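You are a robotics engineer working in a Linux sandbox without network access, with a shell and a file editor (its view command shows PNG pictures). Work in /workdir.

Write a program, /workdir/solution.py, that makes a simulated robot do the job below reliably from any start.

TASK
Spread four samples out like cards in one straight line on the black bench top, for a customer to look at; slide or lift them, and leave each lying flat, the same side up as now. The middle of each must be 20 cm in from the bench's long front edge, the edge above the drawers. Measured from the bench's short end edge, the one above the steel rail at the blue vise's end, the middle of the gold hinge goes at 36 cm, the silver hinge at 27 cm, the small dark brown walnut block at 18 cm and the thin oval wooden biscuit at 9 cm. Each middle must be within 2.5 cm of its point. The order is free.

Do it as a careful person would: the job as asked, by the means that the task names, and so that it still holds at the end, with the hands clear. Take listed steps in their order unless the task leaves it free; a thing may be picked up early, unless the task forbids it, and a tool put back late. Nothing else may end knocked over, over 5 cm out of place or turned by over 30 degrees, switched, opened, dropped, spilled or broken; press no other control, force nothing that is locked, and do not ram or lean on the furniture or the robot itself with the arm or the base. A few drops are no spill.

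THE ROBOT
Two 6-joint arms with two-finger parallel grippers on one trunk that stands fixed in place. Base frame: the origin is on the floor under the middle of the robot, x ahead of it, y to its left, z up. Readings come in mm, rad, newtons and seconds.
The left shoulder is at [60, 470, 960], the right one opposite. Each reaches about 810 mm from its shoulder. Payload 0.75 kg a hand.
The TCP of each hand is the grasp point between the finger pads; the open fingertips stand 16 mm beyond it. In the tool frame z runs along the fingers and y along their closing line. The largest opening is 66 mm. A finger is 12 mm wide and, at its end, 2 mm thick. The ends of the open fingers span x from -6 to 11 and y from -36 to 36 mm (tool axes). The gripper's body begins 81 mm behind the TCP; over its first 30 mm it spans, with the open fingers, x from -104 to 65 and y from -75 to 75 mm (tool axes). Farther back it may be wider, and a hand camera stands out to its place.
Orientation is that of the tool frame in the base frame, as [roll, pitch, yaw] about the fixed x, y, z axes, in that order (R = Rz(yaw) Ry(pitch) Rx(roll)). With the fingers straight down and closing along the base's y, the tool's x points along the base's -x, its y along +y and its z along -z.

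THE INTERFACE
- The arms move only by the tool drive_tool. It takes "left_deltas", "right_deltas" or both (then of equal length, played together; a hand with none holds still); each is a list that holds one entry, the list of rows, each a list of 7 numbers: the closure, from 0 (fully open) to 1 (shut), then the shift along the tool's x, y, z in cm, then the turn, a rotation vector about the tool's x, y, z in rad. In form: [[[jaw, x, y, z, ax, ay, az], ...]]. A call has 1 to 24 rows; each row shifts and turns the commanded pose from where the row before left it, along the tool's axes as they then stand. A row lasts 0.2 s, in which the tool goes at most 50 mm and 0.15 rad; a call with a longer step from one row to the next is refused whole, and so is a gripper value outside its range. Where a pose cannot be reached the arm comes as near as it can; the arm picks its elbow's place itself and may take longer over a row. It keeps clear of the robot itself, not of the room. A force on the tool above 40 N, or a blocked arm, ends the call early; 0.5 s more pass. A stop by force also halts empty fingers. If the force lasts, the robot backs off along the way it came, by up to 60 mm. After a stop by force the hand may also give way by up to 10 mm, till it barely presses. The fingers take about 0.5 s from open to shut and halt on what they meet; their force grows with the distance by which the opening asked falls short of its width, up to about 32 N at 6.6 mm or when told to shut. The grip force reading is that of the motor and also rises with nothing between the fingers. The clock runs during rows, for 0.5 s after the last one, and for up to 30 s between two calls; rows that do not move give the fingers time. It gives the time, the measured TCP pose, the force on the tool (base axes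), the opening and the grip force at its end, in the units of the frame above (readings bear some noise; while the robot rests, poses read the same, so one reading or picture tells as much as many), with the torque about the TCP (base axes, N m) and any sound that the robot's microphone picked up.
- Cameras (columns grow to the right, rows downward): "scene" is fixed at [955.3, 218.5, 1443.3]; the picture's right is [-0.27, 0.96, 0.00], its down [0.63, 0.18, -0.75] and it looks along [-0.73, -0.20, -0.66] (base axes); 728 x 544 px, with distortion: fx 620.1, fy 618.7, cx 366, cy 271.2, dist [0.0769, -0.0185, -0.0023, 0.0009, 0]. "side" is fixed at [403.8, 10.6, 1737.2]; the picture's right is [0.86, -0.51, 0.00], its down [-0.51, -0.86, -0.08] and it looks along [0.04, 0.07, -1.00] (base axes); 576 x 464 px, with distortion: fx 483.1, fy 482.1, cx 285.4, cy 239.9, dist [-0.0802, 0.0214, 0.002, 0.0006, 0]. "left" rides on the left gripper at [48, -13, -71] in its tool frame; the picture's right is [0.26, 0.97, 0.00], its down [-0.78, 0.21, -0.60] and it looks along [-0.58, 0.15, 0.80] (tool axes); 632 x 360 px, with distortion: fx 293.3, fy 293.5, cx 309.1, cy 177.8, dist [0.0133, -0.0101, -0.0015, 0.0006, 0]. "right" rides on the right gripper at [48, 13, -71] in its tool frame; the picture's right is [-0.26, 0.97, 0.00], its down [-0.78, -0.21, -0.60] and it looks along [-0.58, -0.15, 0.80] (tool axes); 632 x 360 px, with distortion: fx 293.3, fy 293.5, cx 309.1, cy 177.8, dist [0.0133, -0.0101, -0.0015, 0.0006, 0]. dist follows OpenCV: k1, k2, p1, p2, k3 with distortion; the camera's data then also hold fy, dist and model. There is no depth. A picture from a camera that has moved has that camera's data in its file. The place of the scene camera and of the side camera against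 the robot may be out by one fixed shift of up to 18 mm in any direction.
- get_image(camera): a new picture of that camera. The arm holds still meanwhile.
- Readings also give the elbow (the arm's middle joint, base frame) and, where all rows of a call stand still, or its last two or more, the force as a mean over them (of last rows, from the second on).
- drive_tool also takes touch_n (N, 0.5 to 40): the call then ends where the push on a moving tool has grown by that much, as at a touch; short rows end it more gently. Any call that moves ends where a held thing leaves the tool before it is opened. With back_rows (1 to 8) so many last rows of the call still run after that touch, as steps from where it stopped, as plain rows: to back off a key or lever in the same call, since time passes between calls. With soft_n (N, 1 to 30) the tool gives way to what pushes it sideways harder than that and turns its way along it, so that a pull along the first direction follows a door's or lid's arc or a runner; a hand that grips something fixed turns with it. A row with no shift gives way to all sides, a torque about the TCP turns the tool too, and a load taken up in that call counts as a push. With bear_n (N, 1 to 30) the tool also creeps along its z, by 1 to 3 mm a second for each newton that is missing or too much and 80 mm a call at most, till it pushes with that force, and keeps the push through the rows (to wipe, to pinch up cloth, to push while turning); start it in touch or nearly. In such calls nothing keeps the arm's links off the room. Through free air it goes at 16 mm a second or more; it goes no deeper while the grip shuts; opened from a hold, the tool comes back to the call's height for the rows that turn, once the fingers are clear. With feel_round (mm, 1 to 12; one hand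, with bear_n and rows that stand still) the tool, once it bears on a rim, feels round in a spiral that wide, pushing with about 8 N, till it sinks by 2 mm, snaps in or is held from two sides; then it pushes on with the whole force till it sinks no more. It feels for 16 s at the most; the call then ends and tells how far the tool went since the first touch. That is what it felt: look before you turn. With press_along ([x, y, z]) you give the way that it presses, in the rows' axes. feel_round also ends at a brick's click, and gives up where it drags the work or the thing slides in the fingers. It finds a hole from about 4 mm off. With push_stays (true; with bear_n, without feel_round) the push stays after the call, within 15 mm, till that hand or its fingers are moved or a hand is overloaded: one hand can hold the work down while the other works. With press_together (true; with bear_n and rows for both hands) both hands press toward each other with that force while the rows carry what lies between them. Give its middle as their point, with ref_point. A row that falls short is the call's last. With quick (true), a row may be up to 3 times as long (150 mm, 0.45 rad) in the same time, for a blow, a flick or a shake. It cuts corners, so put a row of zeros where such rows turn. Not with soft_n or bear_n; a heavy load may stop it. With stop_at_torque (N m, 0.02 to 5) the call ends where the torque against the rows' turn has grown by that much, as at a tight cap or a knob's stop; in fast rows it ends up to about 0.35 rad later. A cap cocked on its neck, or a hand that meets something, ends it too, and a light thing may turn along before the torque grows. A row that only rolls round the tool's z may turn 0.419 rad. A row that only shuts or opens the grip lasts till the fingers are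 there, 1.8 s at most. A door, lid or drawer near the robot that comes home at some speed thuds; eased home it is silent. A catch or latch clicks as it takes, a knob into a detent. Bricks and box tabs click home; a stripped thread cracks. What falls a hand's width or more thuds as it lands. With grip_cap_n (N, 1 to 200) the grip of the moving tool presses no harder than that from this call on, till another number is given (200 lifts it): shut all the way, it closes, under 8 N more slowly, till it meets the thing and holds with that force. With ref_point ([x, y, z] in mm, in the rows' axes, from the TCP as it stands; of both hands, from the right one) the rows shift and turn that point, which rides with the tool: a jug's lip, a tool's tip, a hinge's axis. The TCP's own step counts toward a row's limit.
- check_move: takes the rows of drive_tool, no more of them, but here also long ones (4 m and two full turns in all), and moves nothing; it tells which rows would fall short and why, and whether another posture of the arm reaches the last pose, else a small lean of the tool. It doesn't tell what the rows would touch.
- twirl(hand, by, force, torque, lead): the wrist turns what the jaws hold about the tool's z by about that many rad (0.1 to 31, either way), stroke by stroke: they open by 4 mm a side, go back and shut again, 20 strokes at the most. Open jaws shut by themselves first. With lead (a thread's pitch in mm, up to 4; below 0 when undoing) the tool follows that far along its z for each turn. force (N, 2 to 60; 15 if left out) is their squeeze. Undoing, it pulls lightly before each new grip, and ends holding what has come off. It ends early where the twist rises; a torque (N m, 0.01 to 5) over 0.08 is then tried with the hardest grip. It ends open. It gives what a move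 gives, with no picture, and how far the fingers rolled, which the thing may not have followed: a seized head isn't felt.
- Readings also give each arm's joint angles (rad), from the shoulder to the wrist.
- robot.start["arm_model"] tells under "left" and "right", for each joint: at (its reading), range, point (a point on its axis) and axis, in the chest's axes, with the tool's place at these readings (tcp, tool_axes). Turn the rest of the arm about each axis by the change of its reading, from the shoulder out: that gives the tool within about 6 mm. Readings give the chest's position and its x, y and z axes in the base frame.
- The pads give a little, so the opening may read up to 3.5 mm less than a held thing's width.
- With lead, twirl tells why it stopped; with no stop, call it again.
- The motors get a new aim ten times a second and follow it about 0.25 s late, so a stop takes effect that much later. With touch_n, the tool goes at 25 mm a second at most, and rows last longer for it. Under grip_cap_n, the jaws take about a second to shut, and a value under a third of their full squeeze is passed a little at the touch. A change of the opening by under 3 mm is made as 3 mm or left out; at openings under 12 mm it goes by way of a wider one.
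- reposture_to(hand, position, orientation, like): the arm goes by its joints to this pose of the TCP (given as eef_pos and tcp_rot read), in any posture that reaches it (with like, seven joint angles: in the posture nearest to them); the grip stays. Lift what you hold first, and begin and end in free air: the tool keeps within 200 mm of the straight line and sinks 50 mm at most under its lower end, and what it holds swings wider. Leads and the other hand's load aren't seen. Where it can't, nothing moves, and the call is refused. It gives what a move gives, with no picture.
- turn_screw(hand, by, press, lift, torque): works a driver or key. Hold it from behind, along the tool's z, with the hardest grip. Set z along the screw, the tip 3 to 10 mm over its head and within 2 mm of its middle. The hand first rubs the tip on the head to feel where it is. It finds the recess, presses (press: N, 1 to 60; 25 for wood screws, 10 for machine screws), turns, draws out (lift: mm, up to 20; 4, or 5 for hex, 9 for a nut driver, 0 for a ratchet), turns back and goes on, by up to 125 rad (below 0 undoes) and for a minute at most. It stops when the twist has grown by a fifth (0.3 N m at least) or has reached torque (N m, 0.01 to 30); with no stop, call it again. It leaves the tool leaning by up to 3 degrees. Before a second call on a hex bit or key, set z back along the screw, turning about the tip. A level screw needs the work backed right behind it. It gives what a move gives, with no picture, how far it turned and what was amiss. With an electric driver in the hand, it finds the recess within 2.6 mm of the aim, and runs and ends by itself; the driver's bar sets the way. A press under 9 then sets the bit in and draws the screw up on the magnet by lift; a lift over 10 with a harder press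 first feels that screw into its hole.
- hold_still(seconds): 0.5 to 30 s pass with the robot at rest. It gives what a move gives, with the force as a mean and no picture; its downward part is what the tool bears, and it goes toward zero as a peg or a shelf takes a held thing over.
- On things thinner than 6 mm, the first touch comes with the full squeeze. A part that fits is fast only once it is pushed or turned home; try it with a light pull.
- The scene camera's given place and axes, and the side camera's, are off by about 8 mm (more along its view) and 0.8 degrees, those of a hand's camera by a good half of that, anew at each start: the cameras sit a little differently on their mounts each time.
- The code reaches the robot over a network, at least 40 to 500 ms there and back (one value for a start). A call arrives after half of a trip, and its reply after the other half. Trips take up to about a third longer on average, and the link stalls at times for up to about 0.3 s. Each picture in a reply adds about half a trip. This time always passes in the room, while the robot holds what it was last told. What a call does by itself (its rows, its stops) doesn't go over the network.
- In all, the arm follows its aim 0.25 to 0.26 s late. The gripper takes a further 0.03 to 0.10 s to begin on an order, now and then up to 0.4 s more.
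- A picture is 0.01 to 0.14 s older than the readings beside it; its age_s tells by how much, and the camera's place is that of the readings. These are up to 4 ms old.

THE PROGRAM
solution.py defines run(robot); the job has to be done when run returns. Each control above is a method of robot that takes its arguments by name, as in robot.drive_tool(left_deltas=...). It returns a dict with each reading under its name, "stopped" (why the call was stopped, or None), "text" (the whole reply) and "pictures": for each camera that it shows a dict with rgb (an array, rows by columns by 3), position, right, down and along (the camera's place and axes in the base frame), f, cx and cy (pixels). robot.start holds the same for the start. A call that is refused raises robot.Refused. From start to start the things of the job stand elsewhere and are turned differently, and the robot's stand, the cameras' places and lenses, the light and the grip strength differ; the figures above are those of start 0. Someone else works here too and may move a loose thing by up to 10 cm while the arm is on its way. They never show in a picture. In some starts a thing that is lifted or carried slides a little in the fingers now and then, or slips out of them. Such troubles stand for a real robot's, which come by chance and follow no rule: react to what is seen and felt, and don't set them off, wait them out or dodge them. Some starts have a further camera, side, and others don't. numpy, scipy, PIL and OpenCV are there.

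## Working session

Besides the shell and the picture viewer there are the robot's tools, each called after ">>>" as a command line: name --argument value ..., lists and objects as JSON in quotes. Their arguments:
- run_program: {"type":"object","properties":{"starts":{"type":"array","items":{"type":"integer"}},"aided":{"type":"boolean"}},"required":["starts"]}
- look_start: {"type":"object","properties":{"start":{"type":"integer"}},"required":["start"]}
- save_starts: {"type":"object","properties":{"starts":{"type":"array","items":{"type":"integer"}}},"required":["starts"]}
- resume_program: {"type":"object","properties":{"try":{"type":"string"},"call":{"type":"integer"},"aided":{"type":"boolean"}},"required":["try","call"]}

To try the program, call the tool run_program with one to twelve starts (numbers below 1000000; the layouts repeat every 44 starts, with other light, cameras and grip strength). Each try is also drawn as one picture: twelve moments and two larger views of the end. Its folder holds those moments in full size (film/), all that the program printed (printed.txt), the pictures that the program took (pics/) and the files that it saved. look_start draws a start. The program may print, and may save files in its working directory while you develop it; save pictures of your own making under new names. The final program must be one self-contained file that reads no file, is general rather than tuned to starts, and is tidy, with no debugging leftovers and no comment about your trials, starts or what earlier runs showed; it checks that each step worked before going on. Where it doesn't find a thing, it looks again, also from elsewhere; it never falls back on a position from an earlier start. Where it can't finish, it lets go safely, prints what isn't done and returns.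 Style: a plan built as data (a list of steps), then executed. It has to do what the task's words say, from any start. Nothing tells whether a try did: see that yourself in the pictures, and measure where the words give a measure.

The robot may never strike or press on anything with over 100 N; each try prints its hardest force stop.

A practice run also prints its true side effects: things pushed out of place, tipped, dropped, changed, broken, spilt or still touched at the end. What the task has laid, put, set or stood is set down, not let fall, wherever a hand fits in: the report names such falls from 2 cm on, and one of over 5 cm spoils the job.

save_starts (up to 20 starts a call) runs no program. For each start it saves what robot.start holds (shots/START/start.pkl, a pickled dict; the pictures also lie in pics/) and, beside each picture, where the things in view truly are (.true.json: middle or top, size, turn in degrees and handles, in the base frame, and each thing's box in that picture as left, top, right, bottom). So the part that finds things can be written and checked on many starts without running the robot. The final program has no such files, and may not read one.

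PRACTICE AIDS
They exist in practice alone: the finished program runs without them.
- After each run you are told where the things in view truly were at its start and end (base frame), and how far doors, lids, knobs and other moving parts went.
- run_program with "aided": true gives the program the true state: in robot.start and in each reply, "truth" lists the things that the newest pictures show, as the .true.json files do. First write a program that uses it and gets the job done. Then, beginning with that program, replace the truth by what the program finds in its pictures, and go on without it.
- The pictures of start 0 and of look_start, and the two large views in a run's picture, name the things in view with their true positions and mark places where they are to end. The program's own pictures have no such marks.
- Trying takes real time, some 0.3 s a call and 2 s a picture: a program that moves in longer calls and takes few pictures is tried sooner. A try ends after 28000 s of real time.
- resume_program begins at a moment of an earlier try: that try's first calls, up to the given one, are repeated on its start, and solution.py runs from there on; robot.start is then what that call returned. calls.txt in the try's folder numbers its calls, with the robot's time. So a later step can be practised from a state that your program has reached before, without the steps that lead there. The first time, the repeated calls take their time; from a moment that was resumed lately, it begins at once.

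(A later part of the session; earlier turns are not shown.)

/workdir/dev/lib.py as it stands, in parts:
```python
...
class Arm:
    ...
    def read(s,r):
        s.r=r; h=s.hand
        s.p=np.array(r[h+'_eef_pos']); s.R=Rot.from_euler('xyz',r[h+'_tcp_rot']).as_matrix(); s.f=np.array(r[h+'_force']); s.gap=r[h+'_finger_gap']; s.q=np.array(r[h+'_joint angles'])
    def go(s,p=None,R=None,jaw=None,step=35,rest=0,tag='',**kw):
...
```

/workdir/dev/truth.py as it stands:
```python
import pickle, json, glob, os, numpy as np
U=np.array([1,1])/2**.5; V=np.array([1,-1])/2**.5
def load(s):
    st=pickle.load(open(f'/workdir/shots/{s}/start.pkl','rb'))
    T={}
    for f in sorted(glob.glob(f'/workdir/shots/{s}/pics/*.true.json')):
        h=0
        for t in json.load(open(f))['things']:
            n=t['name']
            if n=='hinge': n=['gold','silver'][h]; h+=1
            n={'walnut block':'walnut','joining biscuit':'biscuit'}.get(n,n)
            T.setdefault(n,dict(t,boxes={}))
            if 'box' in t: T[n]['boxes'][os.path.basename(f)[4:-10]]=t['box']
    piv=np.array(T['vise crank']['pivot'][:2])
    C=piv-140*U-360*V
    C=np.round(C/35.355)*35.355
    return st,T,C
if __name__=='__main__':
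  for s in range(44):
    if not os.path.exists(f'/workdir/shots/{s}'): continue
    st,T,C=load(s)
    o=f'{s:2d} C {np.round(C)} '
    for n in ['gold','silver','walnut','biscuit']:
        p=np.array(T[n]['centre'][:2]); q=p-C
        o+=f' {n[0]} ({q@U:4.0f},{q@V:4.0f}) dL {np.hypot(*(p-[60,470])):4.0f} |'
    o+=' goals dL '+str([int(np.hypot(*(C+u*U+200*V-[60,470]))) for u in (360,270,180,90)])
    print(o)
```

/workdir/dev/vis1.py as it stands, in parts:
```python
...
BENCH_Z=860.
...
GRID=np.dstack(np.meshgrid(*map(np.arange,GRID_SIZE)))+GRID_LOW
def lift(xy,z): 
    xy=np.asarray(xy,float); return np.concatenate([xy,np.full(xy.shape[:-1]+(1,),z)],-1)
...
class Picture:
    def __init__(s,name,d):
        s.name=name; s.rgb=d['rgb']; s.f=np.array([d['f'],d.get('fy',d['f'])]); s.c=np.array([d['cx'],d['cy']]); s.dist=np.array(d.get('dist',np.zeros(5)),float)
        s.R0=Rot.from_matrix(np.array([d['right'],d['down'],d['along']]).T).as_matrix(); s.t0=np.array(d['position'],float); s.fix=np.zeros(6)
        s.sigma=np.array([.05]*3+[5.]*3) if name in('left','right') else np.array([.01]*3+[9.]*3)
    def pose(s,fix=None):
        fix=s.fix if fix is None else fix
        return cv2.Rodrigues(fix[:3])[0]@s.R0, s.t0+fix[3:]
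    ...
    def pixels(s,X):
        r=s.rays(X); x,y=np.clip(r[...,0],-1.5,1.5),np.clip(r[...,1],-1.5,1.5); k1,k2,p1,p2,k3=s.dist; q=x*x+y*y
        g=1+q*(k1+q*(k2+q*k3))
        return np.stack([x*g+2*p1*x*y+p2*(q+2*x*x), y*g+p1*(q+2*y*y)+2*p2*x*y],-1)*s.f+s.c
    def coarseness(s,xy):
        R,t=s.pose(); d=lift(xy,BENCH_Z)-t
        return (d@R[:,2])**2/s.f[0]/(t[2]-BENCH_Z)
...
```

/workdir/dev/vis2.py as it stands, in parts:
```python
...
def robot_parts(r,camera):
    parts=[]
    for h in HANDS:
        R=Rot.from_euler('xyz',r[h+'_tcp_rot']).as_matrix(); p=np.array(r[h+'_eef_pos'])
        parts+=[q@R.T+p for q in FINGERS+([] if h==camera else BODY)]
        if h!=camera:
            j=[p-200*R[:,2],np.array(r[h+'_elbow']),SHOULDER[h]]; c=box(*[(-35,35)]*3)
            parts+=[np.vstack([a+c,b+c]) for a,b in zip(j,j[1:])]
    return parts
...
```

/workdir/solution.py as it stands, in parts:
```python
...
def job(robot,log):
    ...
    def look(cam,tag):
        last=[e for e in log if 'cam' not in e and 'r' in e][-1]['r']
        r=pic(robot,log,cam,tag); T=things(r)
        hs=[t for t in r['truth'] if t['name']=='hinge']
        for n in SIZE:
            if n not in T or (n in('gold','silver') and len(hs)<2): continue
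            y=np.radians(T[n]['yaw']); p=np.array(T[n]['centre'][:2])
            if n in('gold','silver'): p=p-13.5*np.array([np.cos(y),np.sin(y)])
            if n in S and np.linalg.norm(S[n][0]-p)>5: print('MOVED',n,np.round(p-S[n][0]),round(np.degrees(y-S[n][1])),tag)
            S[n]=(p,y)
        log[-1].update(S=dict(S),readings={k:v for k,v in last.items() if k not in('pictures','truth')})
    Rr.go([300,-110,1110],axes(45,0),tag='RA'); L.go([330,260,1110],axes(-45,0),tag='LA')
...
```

View /workdir/dev/m1.png

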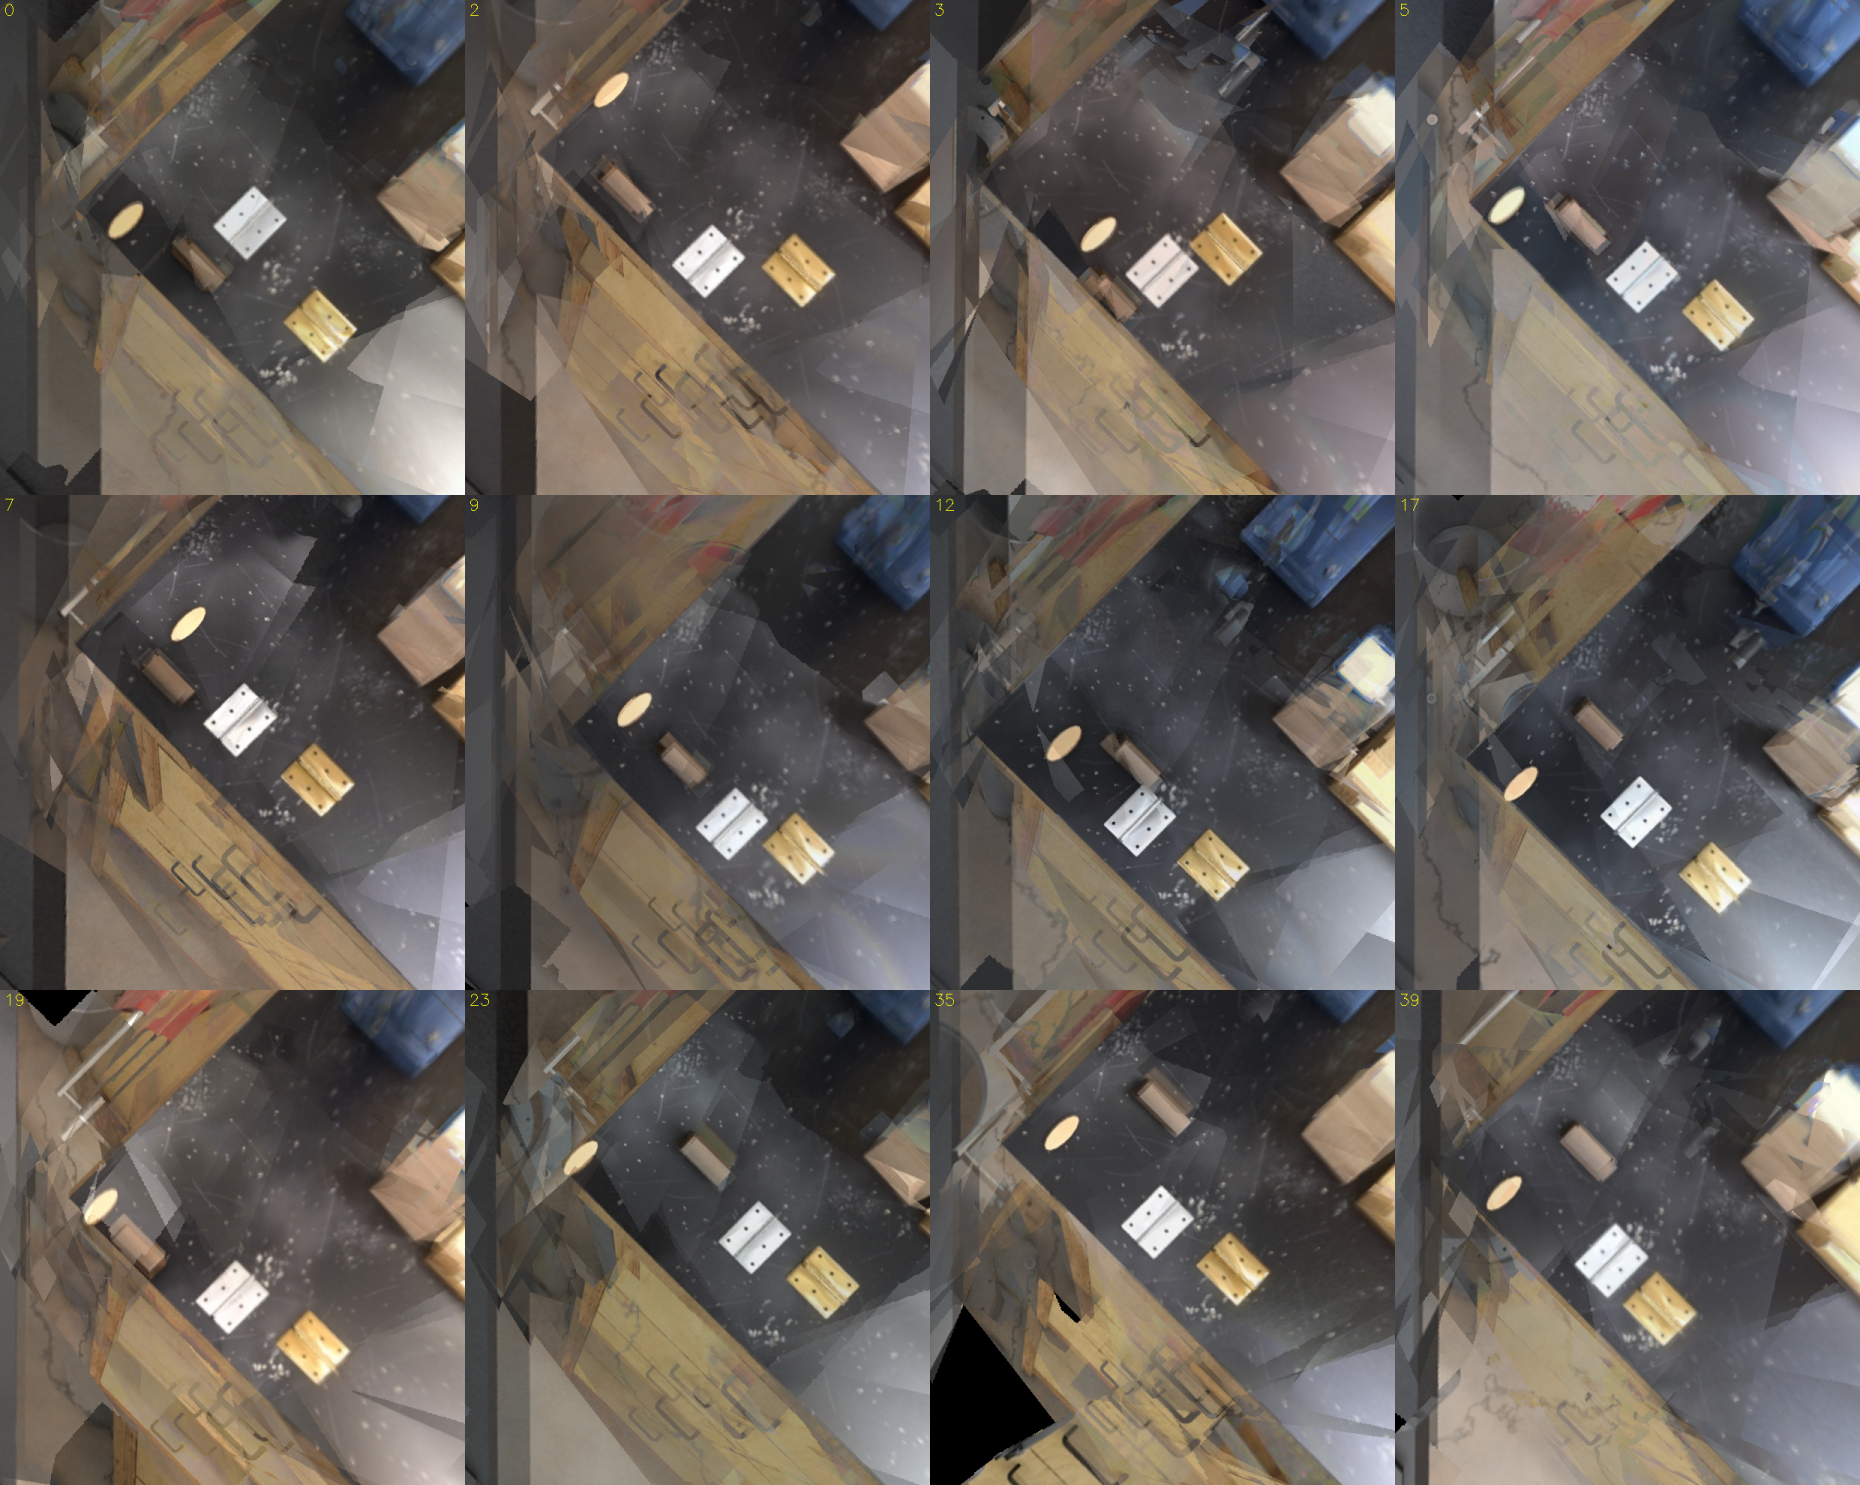

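```bash
cd /workdir; cat >> dev/vis2.py <<'E'
def tones(p,X):
    """Log brightness and warmth (log red over blue) that picture p shows at the points X; nan where it shows none."""
    c=cv2.remap(p.rgb,p.pixels(X).astype(np.float32),None,cv2.INTER_LINEAR,borderValue=(np.nan,)*3)
    c=np.log(cv2.GaussianBlur(c,(5,5),1.0)+20)
    return c.mean(2),c[...,0]-c[...,2]
def slope(img,step,knee):
    gy,gx=np.gradient(img,step); g=gx+1j*gy
    return g/np.hypot(np.abs(g),knee)
def weight(p,xy): return 1/(1+(p.coarseness(xy)/2.5)**2)
def fuse(values,weights,doubt=0.3):
    v=np.array(values); w=np.where(np.isnan(v),0,weights)
    return (np.nan_to_num(v)*w).sum(0)/(w.sum(0)+doubt)
def find_corner(P,marks):
    g=fuse([slope(tones(p,lift(GRID,BENCH_Z))[1],1,0.02) for p in P],[weight(p,GRID) for p in P]).ravel()
    xy=GRID.reshape(-1,2); keep=np.abs(g)>0.1; xy,g=xy[keep],g[keep]
    keep=cKDTree(marks).query(xy,distance_upper_bound=70)[0]<70; xy,g=xy[keep],g[keep]
    def edge(heading):
        inward=np.array([np.cos(heading),np.sin(heading)]); at=xy@inward
        votes=-(g*np.exp(-1j*heading)).real
        low=np.percentile(marks@inward,3)
        h,e=np.histogram(at,np.arange(low-70,low+15,.5),weights=votes); h=np.convolve(h,np.hanning(9),'same')
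        return h.max(),(e[h.argmax()]+.25)*inward
    best=max(np.radians(np.arange(0,90,.25)),key=lambda a:edge(a)[0]+edge(a-np.pi/2)[0])
    (s1,a),(s2,b)=edge(best),edge(best-np.pi/2)
    return a+b,best,s1,s2
E
cat > dev/t2.py <<'E'
import sys,pickle,glob,time; sys.path.insert(0,'/workdir/dev')
from vis2 import *
import warnings; warnings.simplefilter('ignore')
np.set_printoptions(precision=2,suppress=True,linewidth=200)
SIZE={'gold':(61,76,2),'silver':(61,76,2),'walnut':(30,75,16),'biscuit':(60,22,4)}
stats={n:[] for n in SIZE}
for f in sorted(glob.glob('/workdir/dev/reg_*.pkl')):
    D=pickle.load(open(f,'rb')); t=time.time()
    c,a,s1,s2=find_corner(D['P'][:8],D['M']); t=time.time()-t
    c2,a2,s3,s4=find_corner(D['P'][:6],D['M'])
    print(f[13:],c-D['C'][:2],round(np.degrees(a),2),int(s1),int(s2),round(t,1),'| hands only',c2-c,round(np.degrees(a2-a),2),int(s3),int(s4))
    for p,S in zip(D['P'],D['S']):
        ref=[np.nanmedian(x) for x in tones(p,lift(D['M'][:,None]+np.array([[x,6.] for x in range(5,10)]),860))]
        for n,(q,y) in S.items():
            g=np.dstack(np.meshgrid(np.linspace(-.33,.33,9)*SIZE[n][0],np.linspace(-.33,.33,9)*SIZE[n][1]))@np.array([[np.cos(y),np.sin(y)],[-np.sin(y),np.cos(y)]])
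            l,w=tones(p,lift(g+q,860+SIZE[n][2]))
            if not np.isnan(l).any(): stats[n].append([np.median(l),np.median(w),np.median(l)-ref[0],np.median(w)-ref[1],ref[0],ref[1]])
for n in stats: print(n,len(stats[n]),'\n',np.percentile(stats[n],[1,5,50,95,99],axis=0).T)
E
python dev/t2.py
```

```text
reg_0.pkl [ 4.53 -0.68] 45.0 723 902 3.6 | hands only [0. 0.] 0.0 827 841
reg_12.pkl [-4.02  3.72] 44.5 677 908 4.1 | hands only [-0.92 -3.57] 0.5 716 929
reg_17.pkl [-1.85  3.61] 45.0 834 847 3.4 | hands only [-0.71  0.  ] 0.0 738 869
reg_19.pkl [-5.15  4.65] 45.0 676 865 3.9 | hands only [0. 0.] 0.0 730 812
reg_2.pkl [-0.13 -1.02] 45.0 452 1191 3.7 | hands only [0. 0.] 0.0 576 1196
reg_23.pkl [-2.37 -6.77] 45.0 608 1053 3.9 | hands only [0. 0.] 0.0 695 1070
reg_3.pkl [ 2.14 -4.13] 45.75 601 930 3.1 | hands only [-0.26 -1.07] 0.25 686 1028
reg_35.pkl [-1.79 -1.6 ] 45.25 586 1152 3.0 | hands only [-2.52  2.44] -0.25 616 1056
reg_39.pkl [-4.94 -4.33] 45.75 643 972 3.1 | hands only [-0.36  0.35] 0.0 615 1004
reg_5.pkl [ 1.95 -4.96] 45.5 719 973 3.1 | hands only [-0.71  0.7 ] 0.0 790 992
reg_7.pkl [ 1.63 -8.12] 45.5 521 1096 3.6 | hands only [-0.71 -0.01] 0.0 595 1059
reg_9.pkl [1.2 4.6] 45.0 719 853 3.3 | hands only [0. 0.] 0.0 737 848
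gold 143 
 [[4.75 4.83 5.31 5.53 5.56]
 [0.06 0.14 0.41 0.76 0.82]
 [ nan  nan  nan  nan  nan]
 [ nan  nan  nan  nan  nan]
 [ nan  nan  nan  nan  nan]
 [ nan  nan  nan  nan  nan]]
silver 130 
 [[ 5.01  5.12  5.49  5.6   5.61]
 [-0.13 -0.09  0.    0.09  0.12]
 [ 0.22  0.39  0.83  1.14  1.18]
 [-0.12 -0.06  0.01  0.05  0.08]
 [ 4.12  4.19  4.55  5.12  5.3 ]
 [-0.16 -0.12 -0.    0.1   0.15]]
walnut 91 
 [[ 4.52  4.62  5.01  5.26  5.28]
 [ 0.05  0.11  0.25  0.39  0.43]
 [-0.23 -0.17  0.34  0.56  0.64]
 [ 0.13  0.16  0.27  0.4   0.41]
 [ 4.11  4.19  4.68  5.23  5.38]
 [-0.14 -0.1  -0.03  0.07  0.1 ]]
biscuit 68 
 [[ 5.12  5.15  5.34  5.54  5.56]
 [ 0.11  0.17  0.38  0.51  0.52]
 [ 0.36  0.39  0.84  1.06  1.12]
 [ 0.14  0.2   0.39  0.49  0.5 ]
 [ 4.1   4.14  4.49  5.08  5.15]
 [-0.15 -0.11 -0.02  0.08  0.11]]
```

```bash
cd /workdir; cat >> dev/vis2.py <<'E'
SAMPLES={'gold':dict(size=(76,61,2),oval=False,warm=1,light=1),'silver':dict(size=(76,61,2),oval=False,warm=0,light=1),
 'biscuit':dict(size=(60,22,4),oval=True,warm=1,light=1),'walnut':dict(size=(75,30,16),oval=False,warm=1,light=0)}
CELL=2.
def turn(a): return np.array([[np.cos(a),-np.sin(a)],[np.sin(a),np.cos(a)]])
def inside(name,xy,yaw,grow=0):
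    """Distance of points (relative to the middle) inside a sample's outline"""
    k=SAMPLES[name]; q=np.abs(xy@turn(yaw)); h=np.array(k['size'][:2])/2+grow
    if k['oval']:
        r=np.linalg.norm(q/h,axis=-1)+1e-9; return (1-r)*r/(np.linalg.norm(q/h**2,axis=-1)+1e-9/h[1])
    return (h-q).min(-1)
class Bench:
    def __init__(s,corner,heading,marks):
        s.corner=corner; s.heading=heading; s.marks=marks
        s.cells=np.dstack(np.meshgrid(np.arange(180,820,CELL),np.arange(-260,440,CELL)))
        s.uv=s.to_uv(s.cells)
    def to_uv(s,xy): return (xy-s.corner)@turn(s.heading)*[1,-1]
    def to_xy(s,uv): return s.corner+turn(s.heading)@(np.array(uv)*[1,-1])
def evidence(P,B,name):
    k=SAMPLES[name]; edges,fills,weights=[],[],[]
    on=(B.uv>1).all(-1)
    for p in P:
        top,foot=[np.array(tones(p,lift(B.cells,BENCH_Z+z))) for z in (k['size'][2],0)]
        ref=np.nanmedian(foot[:,on&(B.uv<(420,260)).all(-1)],axis=1)
        g_top,g_foot=[slope(k['light']*t[0]+k['warm']*t[1],CELL,0.015+0.02*k['light']) for t in (top,foot)]
        away=(B.cells-p.pose()[1][:2])@[1,-1j]
        edges.append(np.where((g_top*away).real<0,g_top,0*g_top)+np.where((g_foot*away).real>0,g_foot,0*g_foot))
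        warm=np.tanh((top[1]-ref[1]-0.1)/0.06)*(2*k['warm']-1); light=np.tanh((top[0]-ref[0]-0.25)/0.15)
        fills.append(np.minimum(warm,light) if k['light'] else warm); weights.append(weight(p,B.cells)*on)
    return fuse(edges,weights),fuse(fills,weights)
def detect(P,B,debug=None):
    found={}; free=np.ones(B.cells.shape[:2],bool)
    patch=np.dstack(np.meshgrid(*[np.arange(-52,53,CELL)]*2))
    for name in SAMPLES:
        edge,fill=evidence(P,B,name); edge=edge*free; fill=np.where(free,fill,-1)
        sink=-(np.gradient(edge.real,axis=1)+np.gradient(edge.imag,axis=0))
        yaws=np.radians(np.arange(0,180,5)); scores=[]
        for yaw in yaws:
            shape=np.clip(0.5+inside(name,patch,yaw)/CELL,0,1); rim=np.hypot(*np.gradient(shape)).sum()
            scores.append(cv2.filter2D((sink/rim+0.3*fill/shape.sum()).astype(np.float32),-1,shape))
        scores=np.array(scores)*((B.uv>0)&(B.uv<(520,285))).all(-1)
        a,y,x=np.unravel_index(scores.argmax(),scores.shape)
        far=np.linalg.norm(B.cells-B.cells[y,x],axis=-1)>25
        found[name]=(B.cells[y,x],yaws[a],scores[a,y,x],(scores.max(0)*far).max())
        if debug is not None: debug[name]=(edge,fill,scores.max(0))
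        if scores[a,y,x]>0.4: free&=inside(name,B.cells-B.cells[y,x],yaws[a])<-2
    return found
E
cat > dev/t3.py <<'E'
import sys,pickle,glob,time; sys.path.insert(0,'/workdir/dev')
from vis2 import *
import warnings; warnings.simplefilter('ignore')
np.set_printoptions(precision=0,suppress=True,linewidth=200)
sets={'all':range(8),'hands':range(6),'park':(4,5,6,7),'noside':(4,5,6)}
for f in sorted(glob.glob('/workdir/dev/reg_*.pkl')):
    D=pickle.load(open(f,'rb'))
    if 'corner' not in D: D['corner']=find_corner(D['P'][:8],D['M']); pickle.dump(D,open(f,'wb'))
    B=Bench(*D['corner'][:2],D['M']); T=Bench(D['C'][:2],np.pi/4,None)
    for nm in sys.argv[1:]:
        t=time.time(); F=detect([D['P'][i] for i in sets[nm]],B); o=f'{f[17:-4]:3s}{nm:7s}'
        for n,(xy,yaw,s,s2) in F.items():
            q,y=D['S'][7][n]; e=B.to_uv(xy)-T.to_uv(q); dy=(np.degrees(yaw-y)+(0 if n=='biscuit' else 90)+90)%180-90
            o+=f'|{n[0]} {e[0]:4.0f}{e[1]:4.0f} {dy:3.0f} {s:.2f}/{s2:.2f} '
        print(o,round(time.time()-t,1))
E
python dev/t3.py all noside
```

```text
0  all    |g    0  -1   0 1.06/0.63 |s   -1  -2   0 1.11/0.44 |b   -1  -2   0 1.12/0.50 |w   -2  -0   0 1.04/0.50  1.8
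0  noside |g    0  -1   0 0.96/0.58 |s   -1  -2   0 1.01/0.41 |b   -1  -2   0 0.87/0.44 |w   -2  -0   0 0.97/0.50  1.3
12 all    |g   -1  -2   0 1.11/0.64 |s   -1  -2   0 1.07/0.52 |b   -1  -2   0 1.09/0.54 |w   -2  -2  -5 0.94/0.50  1.7
12 noside |g   -2  -0   0 1.01/0.59 |s   -1  -2   0 1.00/0.47 |b   -1  -2   0 0.89/0.52 |w   -4  -1   0 0.89/0.45  1.3
17 all    |g   -3  -3   0 1.06/0.75 |s   -4  -2   0 1.02/0.37 |b   -2  -1   0 0.98/0.39 |w   -2  -4   0 0.96/0.50  1.8
17 noside |g   -3  -3   0 0.91/0.63 |s   -4  -2   0 0.95/0.38 |b   -2  -1   0 0.82/0.38 |w   -2  -4   0 0.89/0.46  1.2
19 all    |g   -0  -0   0 1.01/0.59 |s   -1  -1   0 1.10/0.49 |b   -3   1   0 0.73/0.61 |w   -4  -2   0 0.65/0.49  1.6
19 noside |g   -0  -0   0 0.91/0.56 |s   -1  -1   0 0.95/0.43 |b   86  -1  60 0.29/0.21 |w  310 267  15 0.45/0.40  1.2
2  all    |g    1   0   0 1.09/0.63 |s    0  -1   0 1.12/0.48 |b    2  -2   0 0.93/0.68 |w    0  -1   0 1.05/0.55  1.8
2  noside |g    1   0   0 0.92/0.59 |s    0  -1   0 1.01/0.40 |b    2  -2   0 0.86/0.65 |w    3  -1   0 0.95/0.56  1.2
23 all    |g    3  -0   0 1.10/0.70 |s    1  -1   0 1.08/0.39 |b    3  -2   0 0.81/0.51 |w   -1  -2   0 1.02/0.56  1.7
23 noside |g    3  -0   0 0.95/0.64 |s    1  -1   0 0.96/0.37 |b    3  -2   0 0.65/0.45 |w   -1  -2   0 0.91/0.52  1.2
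3  all    |g    1  -1   0 1.07/0.63 |s    1  -1   0 1.09/0.45 |b    1  -2   0 1.14/0.52 |w    2   1   0 0.92/0.49  1.5
3  noside |g    1  -1   0 1.03/0.58 |s    1  -1   0 0.99/0.40 |b    1  -2   0 1.03/0.59 |w    2   1   0 0.82/0.43  1.2
35 all    |g   -0  -1   0 1.11/0.64 |s    0  -2   0 1.10/0.48 |b   -1  -3   0 1.17/0.59 |w   -3  -4   0 0.92/0.56  1.6
35 noside |g   -0  -1   0 0.86/0.49 |s    0  -2   0 0.88/0.38 |b   -1  -3   0 1.02/0.43 |w   -1  -2   0 0.71/0.43  1.1
39 all    |g    6   0   0 1.06/0.61 |s    4  -2   0 1.08/0.51 |b    0  -3   0 1.06/0.65 |w    1  -2   0 1.01/0.54  1.6
39 noside |g    6   0   0 0.96/0.58 |s    4  -2   0 1.00/0.47 |b    2  -1   0 0.93/0.64 |w    2  -3   0 0.86/0.50  1.2
5  all    |g   -3  -3   0 1.08/0.66 |s   -3  -1   0 1.07/0.44 |b   -1  -2   0 1.09/0.55 |w   -1  -2   0 0.99/0.52  1.6
5  noside |g   -3  -3   0 0.98/0.61 |s   -3  -4   0 0.96/0.35 |b   -1  -2   0 0.86/0.46 |w   -1  -2   0 0.90/0.46  1.2
7  all    |g    4  -0   0 1.09/0.59 |s    1  -1   0 1.08/0.44 |b   -0  -1   0 1.15/0.60 |w   -1  -1   0 0.92/0.48  1.6
7  noside |g    4  -0   0 0.93/0.52 |s    1  -1   0 0.95/0.39 |b   -0  -1   0 1.01/0.51 |w   -2  -2   0 0.79/0.49  1.1
9  all    |g   -3   0   0 0.98/0.64 |s   -4   0   0 1.13/0.51 |b   -2   2   0 1.15/0.53 |w   -3   1   0 1.05/0.54  1.6
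9  noside |g   -4  -1   0 0.88/0.59 |s   -4   0   0 1.02/0.49 |b   -2   2   0 1.02/0.57 |w   -3   1   0 0.99/0.53  1.1
```

```bash
cd /workdir; cat > dev/plat.py <<'E'
import sys,pickle; sys.path.insert(0,'/workdir/dev')
from vis2 import *
ims=[]
for s,i in ((0,6),(9,6),(17,6),(12,6),(2,6),(0,7)):
    D=pickle.load(open(f'/workdir/dev/reg_{s}.pkl','rb')); p=D['P'][i]
    im=np.clip(255*(p.raw[:,:,::-1]/255.)**.6,0,255).astype(np.uint8).copy()
    for x,z,c in ((float(sys.argv[1]),float(sys.argv[2]),(0,255,0)),(float(sys.argv[1]),float(sys.argv[3]),(0,0,255))):
        px=p.pixels(np.array([[x,y,z] for y in range(-500,501,50)]))
        for q in px: cv2.circle(im,tuple(int(v) for v in q),1,c,-1)
    ims.append(cv2.resize(im,(640,480)))
cv2.imwrite('/workdir/dev/m1.png',np.vstack([np.hstack(ims[i:i+3]) for i in range(0,6,3)]))
E
python dev/plat.py 200 880 830
```

```text
(no output)
```

View /workdir/dev/m1.png

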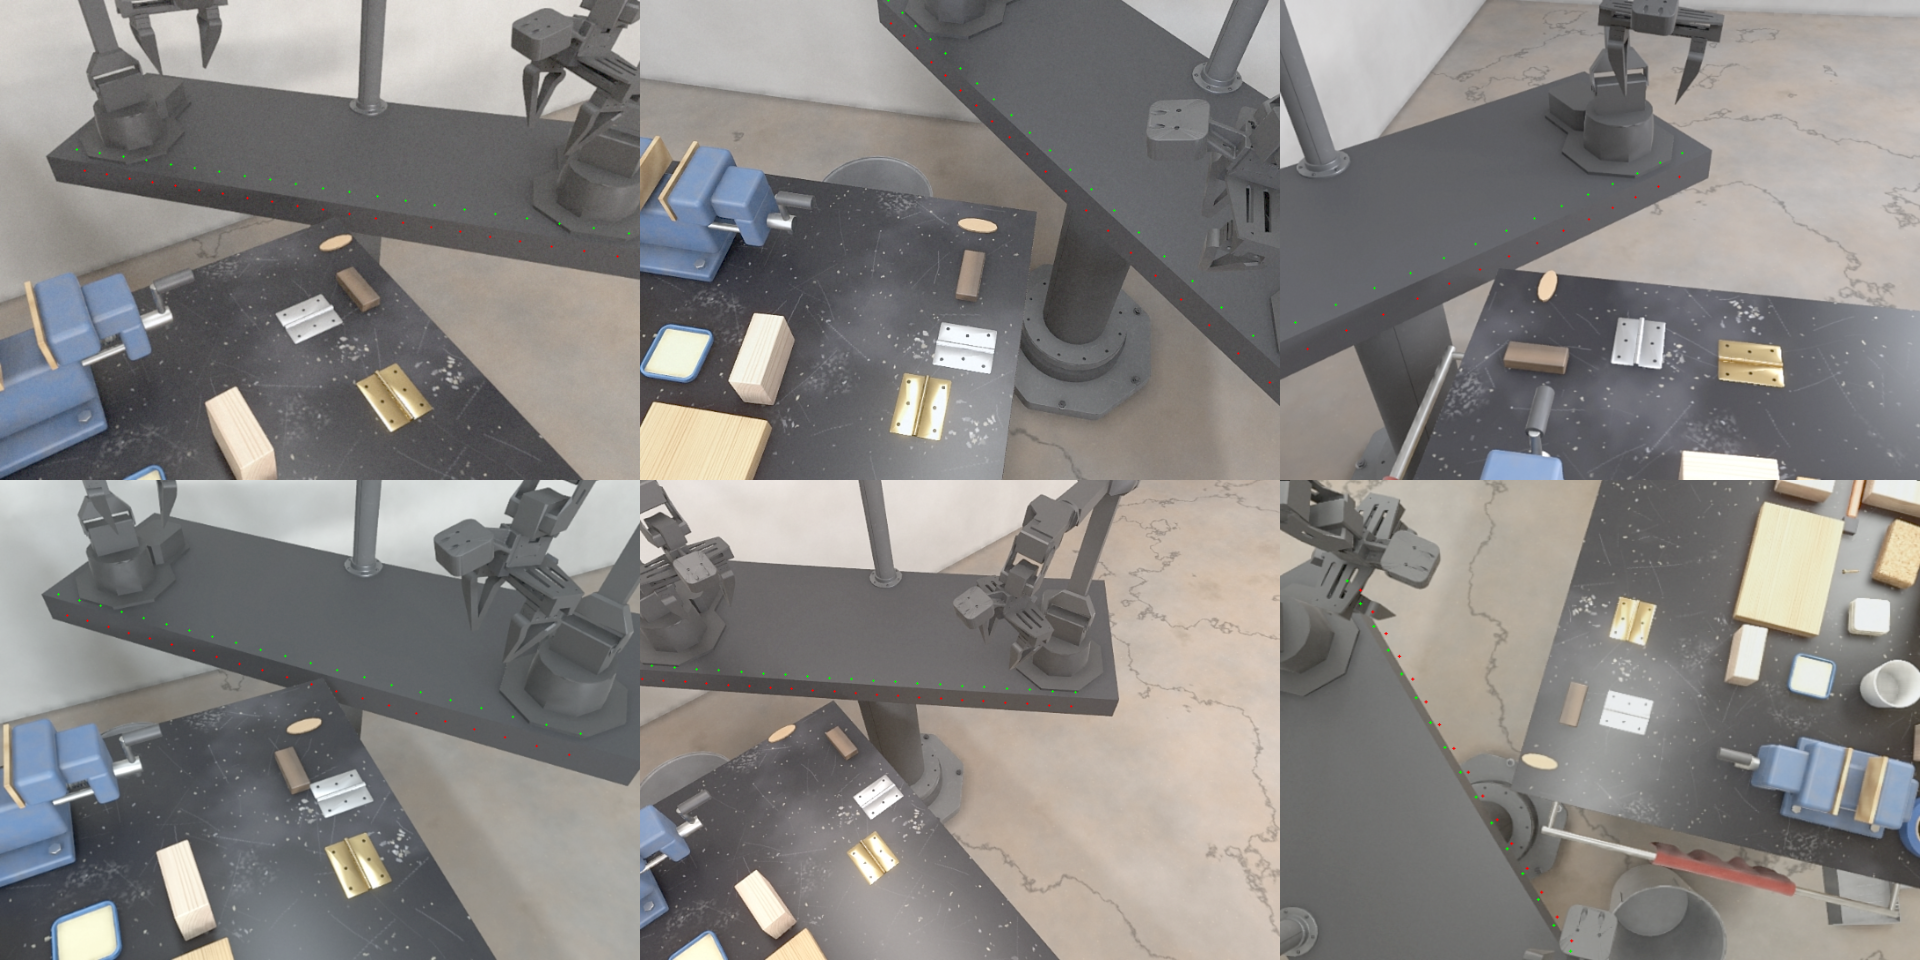

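```bash
cd /workdir; cat > dev/core.py <<'E'
"""Lays four samples out in one straight line on the black bench top.

Arms and cameras are a few degrees off their readings, so every picture is first fitted to a
map of the pale specks on the bench top. That gives one frame for the bench's edges, the samples
and the hands. The hinges are slid under a fingertip; the wooden samples are pinched and carried
just clear of the top.

Lengths are in mm and angles in rad. A pose is (x, y, heading of the sample's long side).
"""
import itertools
from collections import namedtuple
from functools import lru_cache

import cv2
import numpy as np
from scipy.optimize import least_squares
from scipy.spatial import cKDTree
from scipy.spatial.transform import Rotation

# ---------------------------------------------------------------------------------- the job

Sample = namedtuple("Sample", "goal size oval warm light means")
SAMPLES = {  # goal: from the end edge, from the front edge; warm, light: against the black top
    "gold hinge": Sample((360, 200), (76, 61, 2), oval=False, warm=True, light=True, means="slide"),
    "silver hinge": Sample((270, 200), (76, 61, 2), oval=False, warm=False, light=True, means="slide"),
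    "biscuit": Sample((90, 200), (60, 22, 4), oval=True, warm=True, light=True, means="pinch"),
    "walnut block": Sample((180, 200), (75, 30, 16), oval=False, warm=True, light=False, means="pinch"),
}
STEPS = {
    "slide": ["view", "confirm", "touch_down", "drag", "withdraw", "check"],
    "pinch": ["view", "confirm", "touch_down", "grip", "carry", "set_down", "withdraw", "check"],
}
GOOD_WITHIN = (7, 7, 10, 14)  # miss that is let stand after 0, 1, 2 and more moves of a sample
ALLOWED_MISS = 25
MOST_MOVES = 7
MOST_PLANS = 30

BENCH_Z = 860.0
WORK_AREA = (540, 290)  # of the top, from its corner; vise and stock stand farther back
KEEP_IN_FRONT_OF = 255  # the gripper's body stays this near to the front edge

# -------------------------------------------------------------------------------- the robot

HANDS = ("left", "right")
SHOULDER = {"left": np.array([60.0, 470.0, 960.0]), "right": np.array([60.0, -470.0, 960.0])}
WRIST = np.array([0.0, 0.0, -200.0])  # in the tool frame
TIP = np.array([6.0, 0.0, 16.0])  # where the fingers of a leaning hand meet a level face
FULL_OPENING = 66.0
EASY_REACH, FULL_REACH = 520.0, 585.0  # from shoulder to wrist
UP = np.array([0.0, 0.0, 1.0])

# Where the hands look from: fingertips, heading and lean (degrees). They rest at the last pair.
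SURVEY = [
    {"left": ((260, 170, 1095), -45, 0), "right": ((330, -140, 1085), 55, 5)},
    {"left": ((430, 300, 1055), -55, 15), "right": ((240, -30, 1095), 45, 0)},
    {"left": ((320, 310, 1090), -48, 8), "right": ((240, -190, 1105), 45, 5)},
]
SECOND_SURVEY = [
    {"left": ((350, 150, 1050), -60, 10), "right": ((240, -190, 1105), 45, 5)},
    {"left": ((480, 330, 1030), -35, 20), "right": ((340, 40, 1050), 45, 10)},
    {"left": ((320, 310, 1090), -48, 8), "right": ((360, -130, 1040), 35, 15)},
    SURVEY[-1],
]


class Setback(Exception):
    """A step did not turn out as planned."""


# --------------------------------------------------------------------------------- geometry

def way(heading):
    return np.stack([np.cos(heading), np.sin(heading)], -1)


def spin(angle):
    return np.array([[np.cos(angle), -np.sin(angle)], [np.sin(angle), np.cos(angle)]])


def wrapped(angle, period=2 * np.pi):
    return (angle + period / 2) % period - period / 2


def raised(xy, height=0.0):
    """The points at that height above the bench top."""
    xy = np.asarray(xy, float)
    return np.concatenate([xy, np.full(xy.shape[:-1] + (1,), BENCH_Z + height)], -1)


def tool_axes(heading, lean):
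    """Fingers that point down, lean towards the heading and close across it."""
    heading, lean = np.broadcast_arrays(heading, lean)
    y = np.stack([-np.sin(heading), np.cos(heading), 0 * lean], -1)
    z = np.stack([np.sin(lean) * np.cos(heading), np.sin(lean) * np.sin(heading), -np.cos(lean)], -1)
    return np.stack([np.cross(y, z), y, z], -1)


def box(xs, ys, zs):
    return np.array(list(itertools.product(xs, ys, zs)), float)


def depth_inside(sample, xy, heading):
    """How far points, given from the sample's middle, lie inside its outline."""
    local, half = np.abs(xy @ spin(heading)) + 1e-6, np.array(sample.size[:2]) / 2
    if not sample.oval:
        return (half - local).min(-1)
    radius = np.linalg.norm(local / half, axis=-1)
    return (1 - radius) * radius / np.linalg.norm(local / half ** 2, axis=-1)


def clearance(poses, size, others):
    """The room between a rectangle, at each of the poses, and the nearest of the other samples."""
    room = np.full(poses.shape[:-1], 1000.0)
    for name, other in others.items():
        dx, dy, heading = poses[..., :1] - other[0], poses[..., 1:2] - other[1], poses[..., 2:]
        sides = np.array([0, np.pi / 2])
        across = np.concatenate([heading + sides, 0 * heading + other[2] + sides, np.arctan2(dy, dx)], -1)
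        apart = np.abs(dx * np.cos(across) + dy * np.sin(across))
        for angle, (length, width, *_) in ((heading, size), (other[2], SAMPLES[name].size)):
            apart -= (length * np.abs(np.cos(across - angle)) + width * np.abs(np.sin(across - angle))) / 2
        room = np.minimum(room, apart.max(-1))
    return room


# --------------------------------------------------------------------------------- pictures

FINE = np.dstack(np.meshgrid(np.arange(150.0, 870), np.arange(-300.0, 480)))
CELL = 2
COARSE = FINE[::CELL, ::CELL]
FINGER = np.vstack([box((-9, 13), (30, 38), (18,)), box((-25, 20), (30, 68), (-48,))])
FINGERS = [FINGER, FINGER * [1, -1, 1]]
GRIPPER = [box((-104, 65), (-35, 35), (-65, -125)), box((-40, 30), (-80, 80), (-45, -125)),
           box((-45, 45), (-45, 45), (-100, -240))]


def read_pose(readings, hand):
    return (np.array(readings[hand + "_eef_pos"], float),
            Rotation.from_euler("xyz", readings[hand + "_tcp_rot"]).as_matrix())


def robot_parts(readings, camera):
    """Convex hulls round the parts of the robot that may stand in that camera's way."""
    for hand in HANDS:
        tcp, axes = read_pose(readings, hand)
        for part in FINGERS if hand == camera else FINGERS + GRIPPER:
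            yield part @ axes.T + tcp
        if hand != camera:
            joints = [tcp + axes @ WRIST, np.array(readings[hand + "_elbow"]), SHOULDER[hand]]
            cube = box(*[(-35, 35)] * 3)
            for a, b in zip(joints, joints[1:]):
                yield np.vstack([a + cube, b + cube])


class Picture:
    """A picture with the robot blanked out. Its fix is the turn and shift that right its camera."""

    def __init__(self, camera, shot, readings, fix):
        self.camera, self.fix = camera, np.array(fix, float)
        self.focal = np.array([shot["f"], shot.get("fy", shot["f"])])
        self.centre = np.array([shot["cx"], shot["cy"]])
        self.dist = shot.get("dist", np.zeros(5))
        self.given_place = np.array(shot["position"], float)
        self.given_axes = Rotation.from_matrix(np.c_[shot["right"], shot["down"], shot["along"]]).as_matrix()
        self.doubt = np.repeat([0.05, 5.0] if camera in HANDS else [0.01, 9.0], 3)
        hidden = np.zeros(shot["rgb"].shape[:2], np.uint8)
        for part in robot_parts(readings, camera):
            if ((part - self.given_place) @ self.given_axes[:, 2]).min() > 5:
                outline = self.pixels(part, np.zeros(6)).astype(np.int32)
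                cv2.fillConvexPoly(hidden, cv2.convexHull(outline), 1)
        self.rgb = np.where(hidden[..., None], np.nan, shot["rgb"]).astype(np.float32)
        self.speck_rays = self.rays(raised(self.find_specks()))

    def pose(self, fix=None):
        fix = self.fix if fix is None else fix
        return self.given_place + fix[3:], cv2.Rodrigues(fix[:3])[0] @ self.given_axes

    def rays(self, points, fix=None):
        place, axes = self.pose(fix)
        seen = (points - place) @ axes
        return seen / np.maximum(seen[..., 2:], 1e-3)

    def pixels(self, points, fix=None):
        x, y, _ = np.moveaxis(np.clip(self.rays(points, fix), -1.5, 1.5), -1, 0)
        k1, k2, p1, p2, k3 = self.dist
        r2 = x * x + y * y
        radial = 1 + r2 * (k1 + r2 * (k2 + r2 * k3))
        bent = [x * radial + 2 * p1 * x * y + p2 * (r2 + 2 * x * x),
                y * radial + 2 * p2 * x * y + p1 * (r2 + 2 * y * y)]
        return np.stack(bent, -1) * self.focal + self.centre

    def colours(self, points):
        """The colours at a grid of points; nan where the picture shows none."""
        at = self.pixels(points).astype(np.float32)
        return cv2.remap(self.rgb, at, None, cv2.INTER_LINEAR, borderValue=(np.nan,) * 3)

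    def tones(self, points):
        """Log brightness and warmth (log of red over blue) at a grid of points."""
        rgb = np.log(cv2.GaussianBlur(self.colours(points), (5, 5), 1.0) + 20)
        return np.array([rgb.mean(2), rgb[..., 0] - rgb[..., 2]])

    def grain(self, xy):
        """The length of bench top that one pixel covers there."""
        place, axes = self.pose()
        return ((raised(xy) - place) @ axes[:, 2]) ** 2 / self.focal[0] / (place[2] - BENCH_Z)

    def weight(self, xy):
        return 1 / (1 + (self.grain(xy) / 2.5) ** 2)

    def find_specks(self):
        """Points of the top that are brighter than a whole ring round them."""
        grey = cv2.GaussianBlur(np.nan_to_num(self.colours(raised(FINE)).mean(2), nan=255), (0, 0), 0.9)
        ring = cv2.circle(np.zeros((13, 13), np.uint8), (6, 6), 5, 1)
        lead = grey - cv2.dilate(grey, ring)
        peaks = (grey == cv2.dilate(grey, np.ones((5, 5)))) & (lead > 3) & (self.grain(FINE) < 4.5)
        y, x = np.argwhere(peaks[3:-3, 3:-3]).T + 3
        best = np.argsort(-lead[y, x])[:350]
        y, x = y[best, None], x[best, None]
        dy, dx = np.mgrid[-3:4, -3:4].reshape(2, -1)
        mass = np.maximum(0, grey[y + dy, x + dx] - grey[y, x] + 0.7 * lead[y, x])
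        return (mass[..., None] * FINE[y + dy, x + dx]).sum(1) / mass.sum(1, keepdims=True)

    def specks(self, fix=None):
        """Where the specks lie on the bench top."""
        place, axes = self.pose(fix)
        rays = self.speck_rays @ axes.T
        return (place + rays * (BENCH_Z - place[2]) / np.minimum(rays[:, 2:], -1e-3))[:, :2]


# ------------------------------------------------------------------- fitting pictures together

AROUND = np.array([p for p in itertools.product(range(-36, 37, 3), repeat=2) if 6 < np.hypot(*p) < 37])


def constellations(specks):
    """For each speck, the pattern of its neighbours as a unit vector."""
    at = specks - FINE[0, 0]
    x, y = np.clip(np.round(at), 0, np.array(FINE.shape[1::-1]) - 1).astype(int).T
    sky = np.zeros(FINE.shape[:2], np.float32)
    sky[y, x] = 1
    sky = cv2.GaussianBlur(sky, (0, 0), 1.8)
    patterns = cv2.remap(sky, (at[:, None] + AROUND).astype(np.float32), None, cv2.INTER_LINEAR)
    patterns -= patterns.mean(1, keepdims=True)
    return patterns / (np.linalg.norm(patterns, axis=1, keepdims=True) + 1e-6)


def pair_up(a, b, within):
    distance, nearest = cKDTree(b).query(a)
    close = np.flatnonzero(distance < within)
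    return close, nearest[close]


def locate(picture, marks):
    """Rights the picture's camera so that its specks fall on the marks; tells whether they do."""
    specks = picture.specks()
    if min(len(specks), len(marks)) < 20:
        return False
    likeness = constellations(specks) @ constellations(marks).T
    likeness[np.linalg.norm(specks[:, None] - marks, axis=2) > 90] = -1
    i = np.argsort(-likeness.max(1))[:120]
    j = likeness[i].argmax(1)
    warp, agree = cv2.estimateAffine2D(specks[i].astype(np.float32), marks[j].astype(np.float32),
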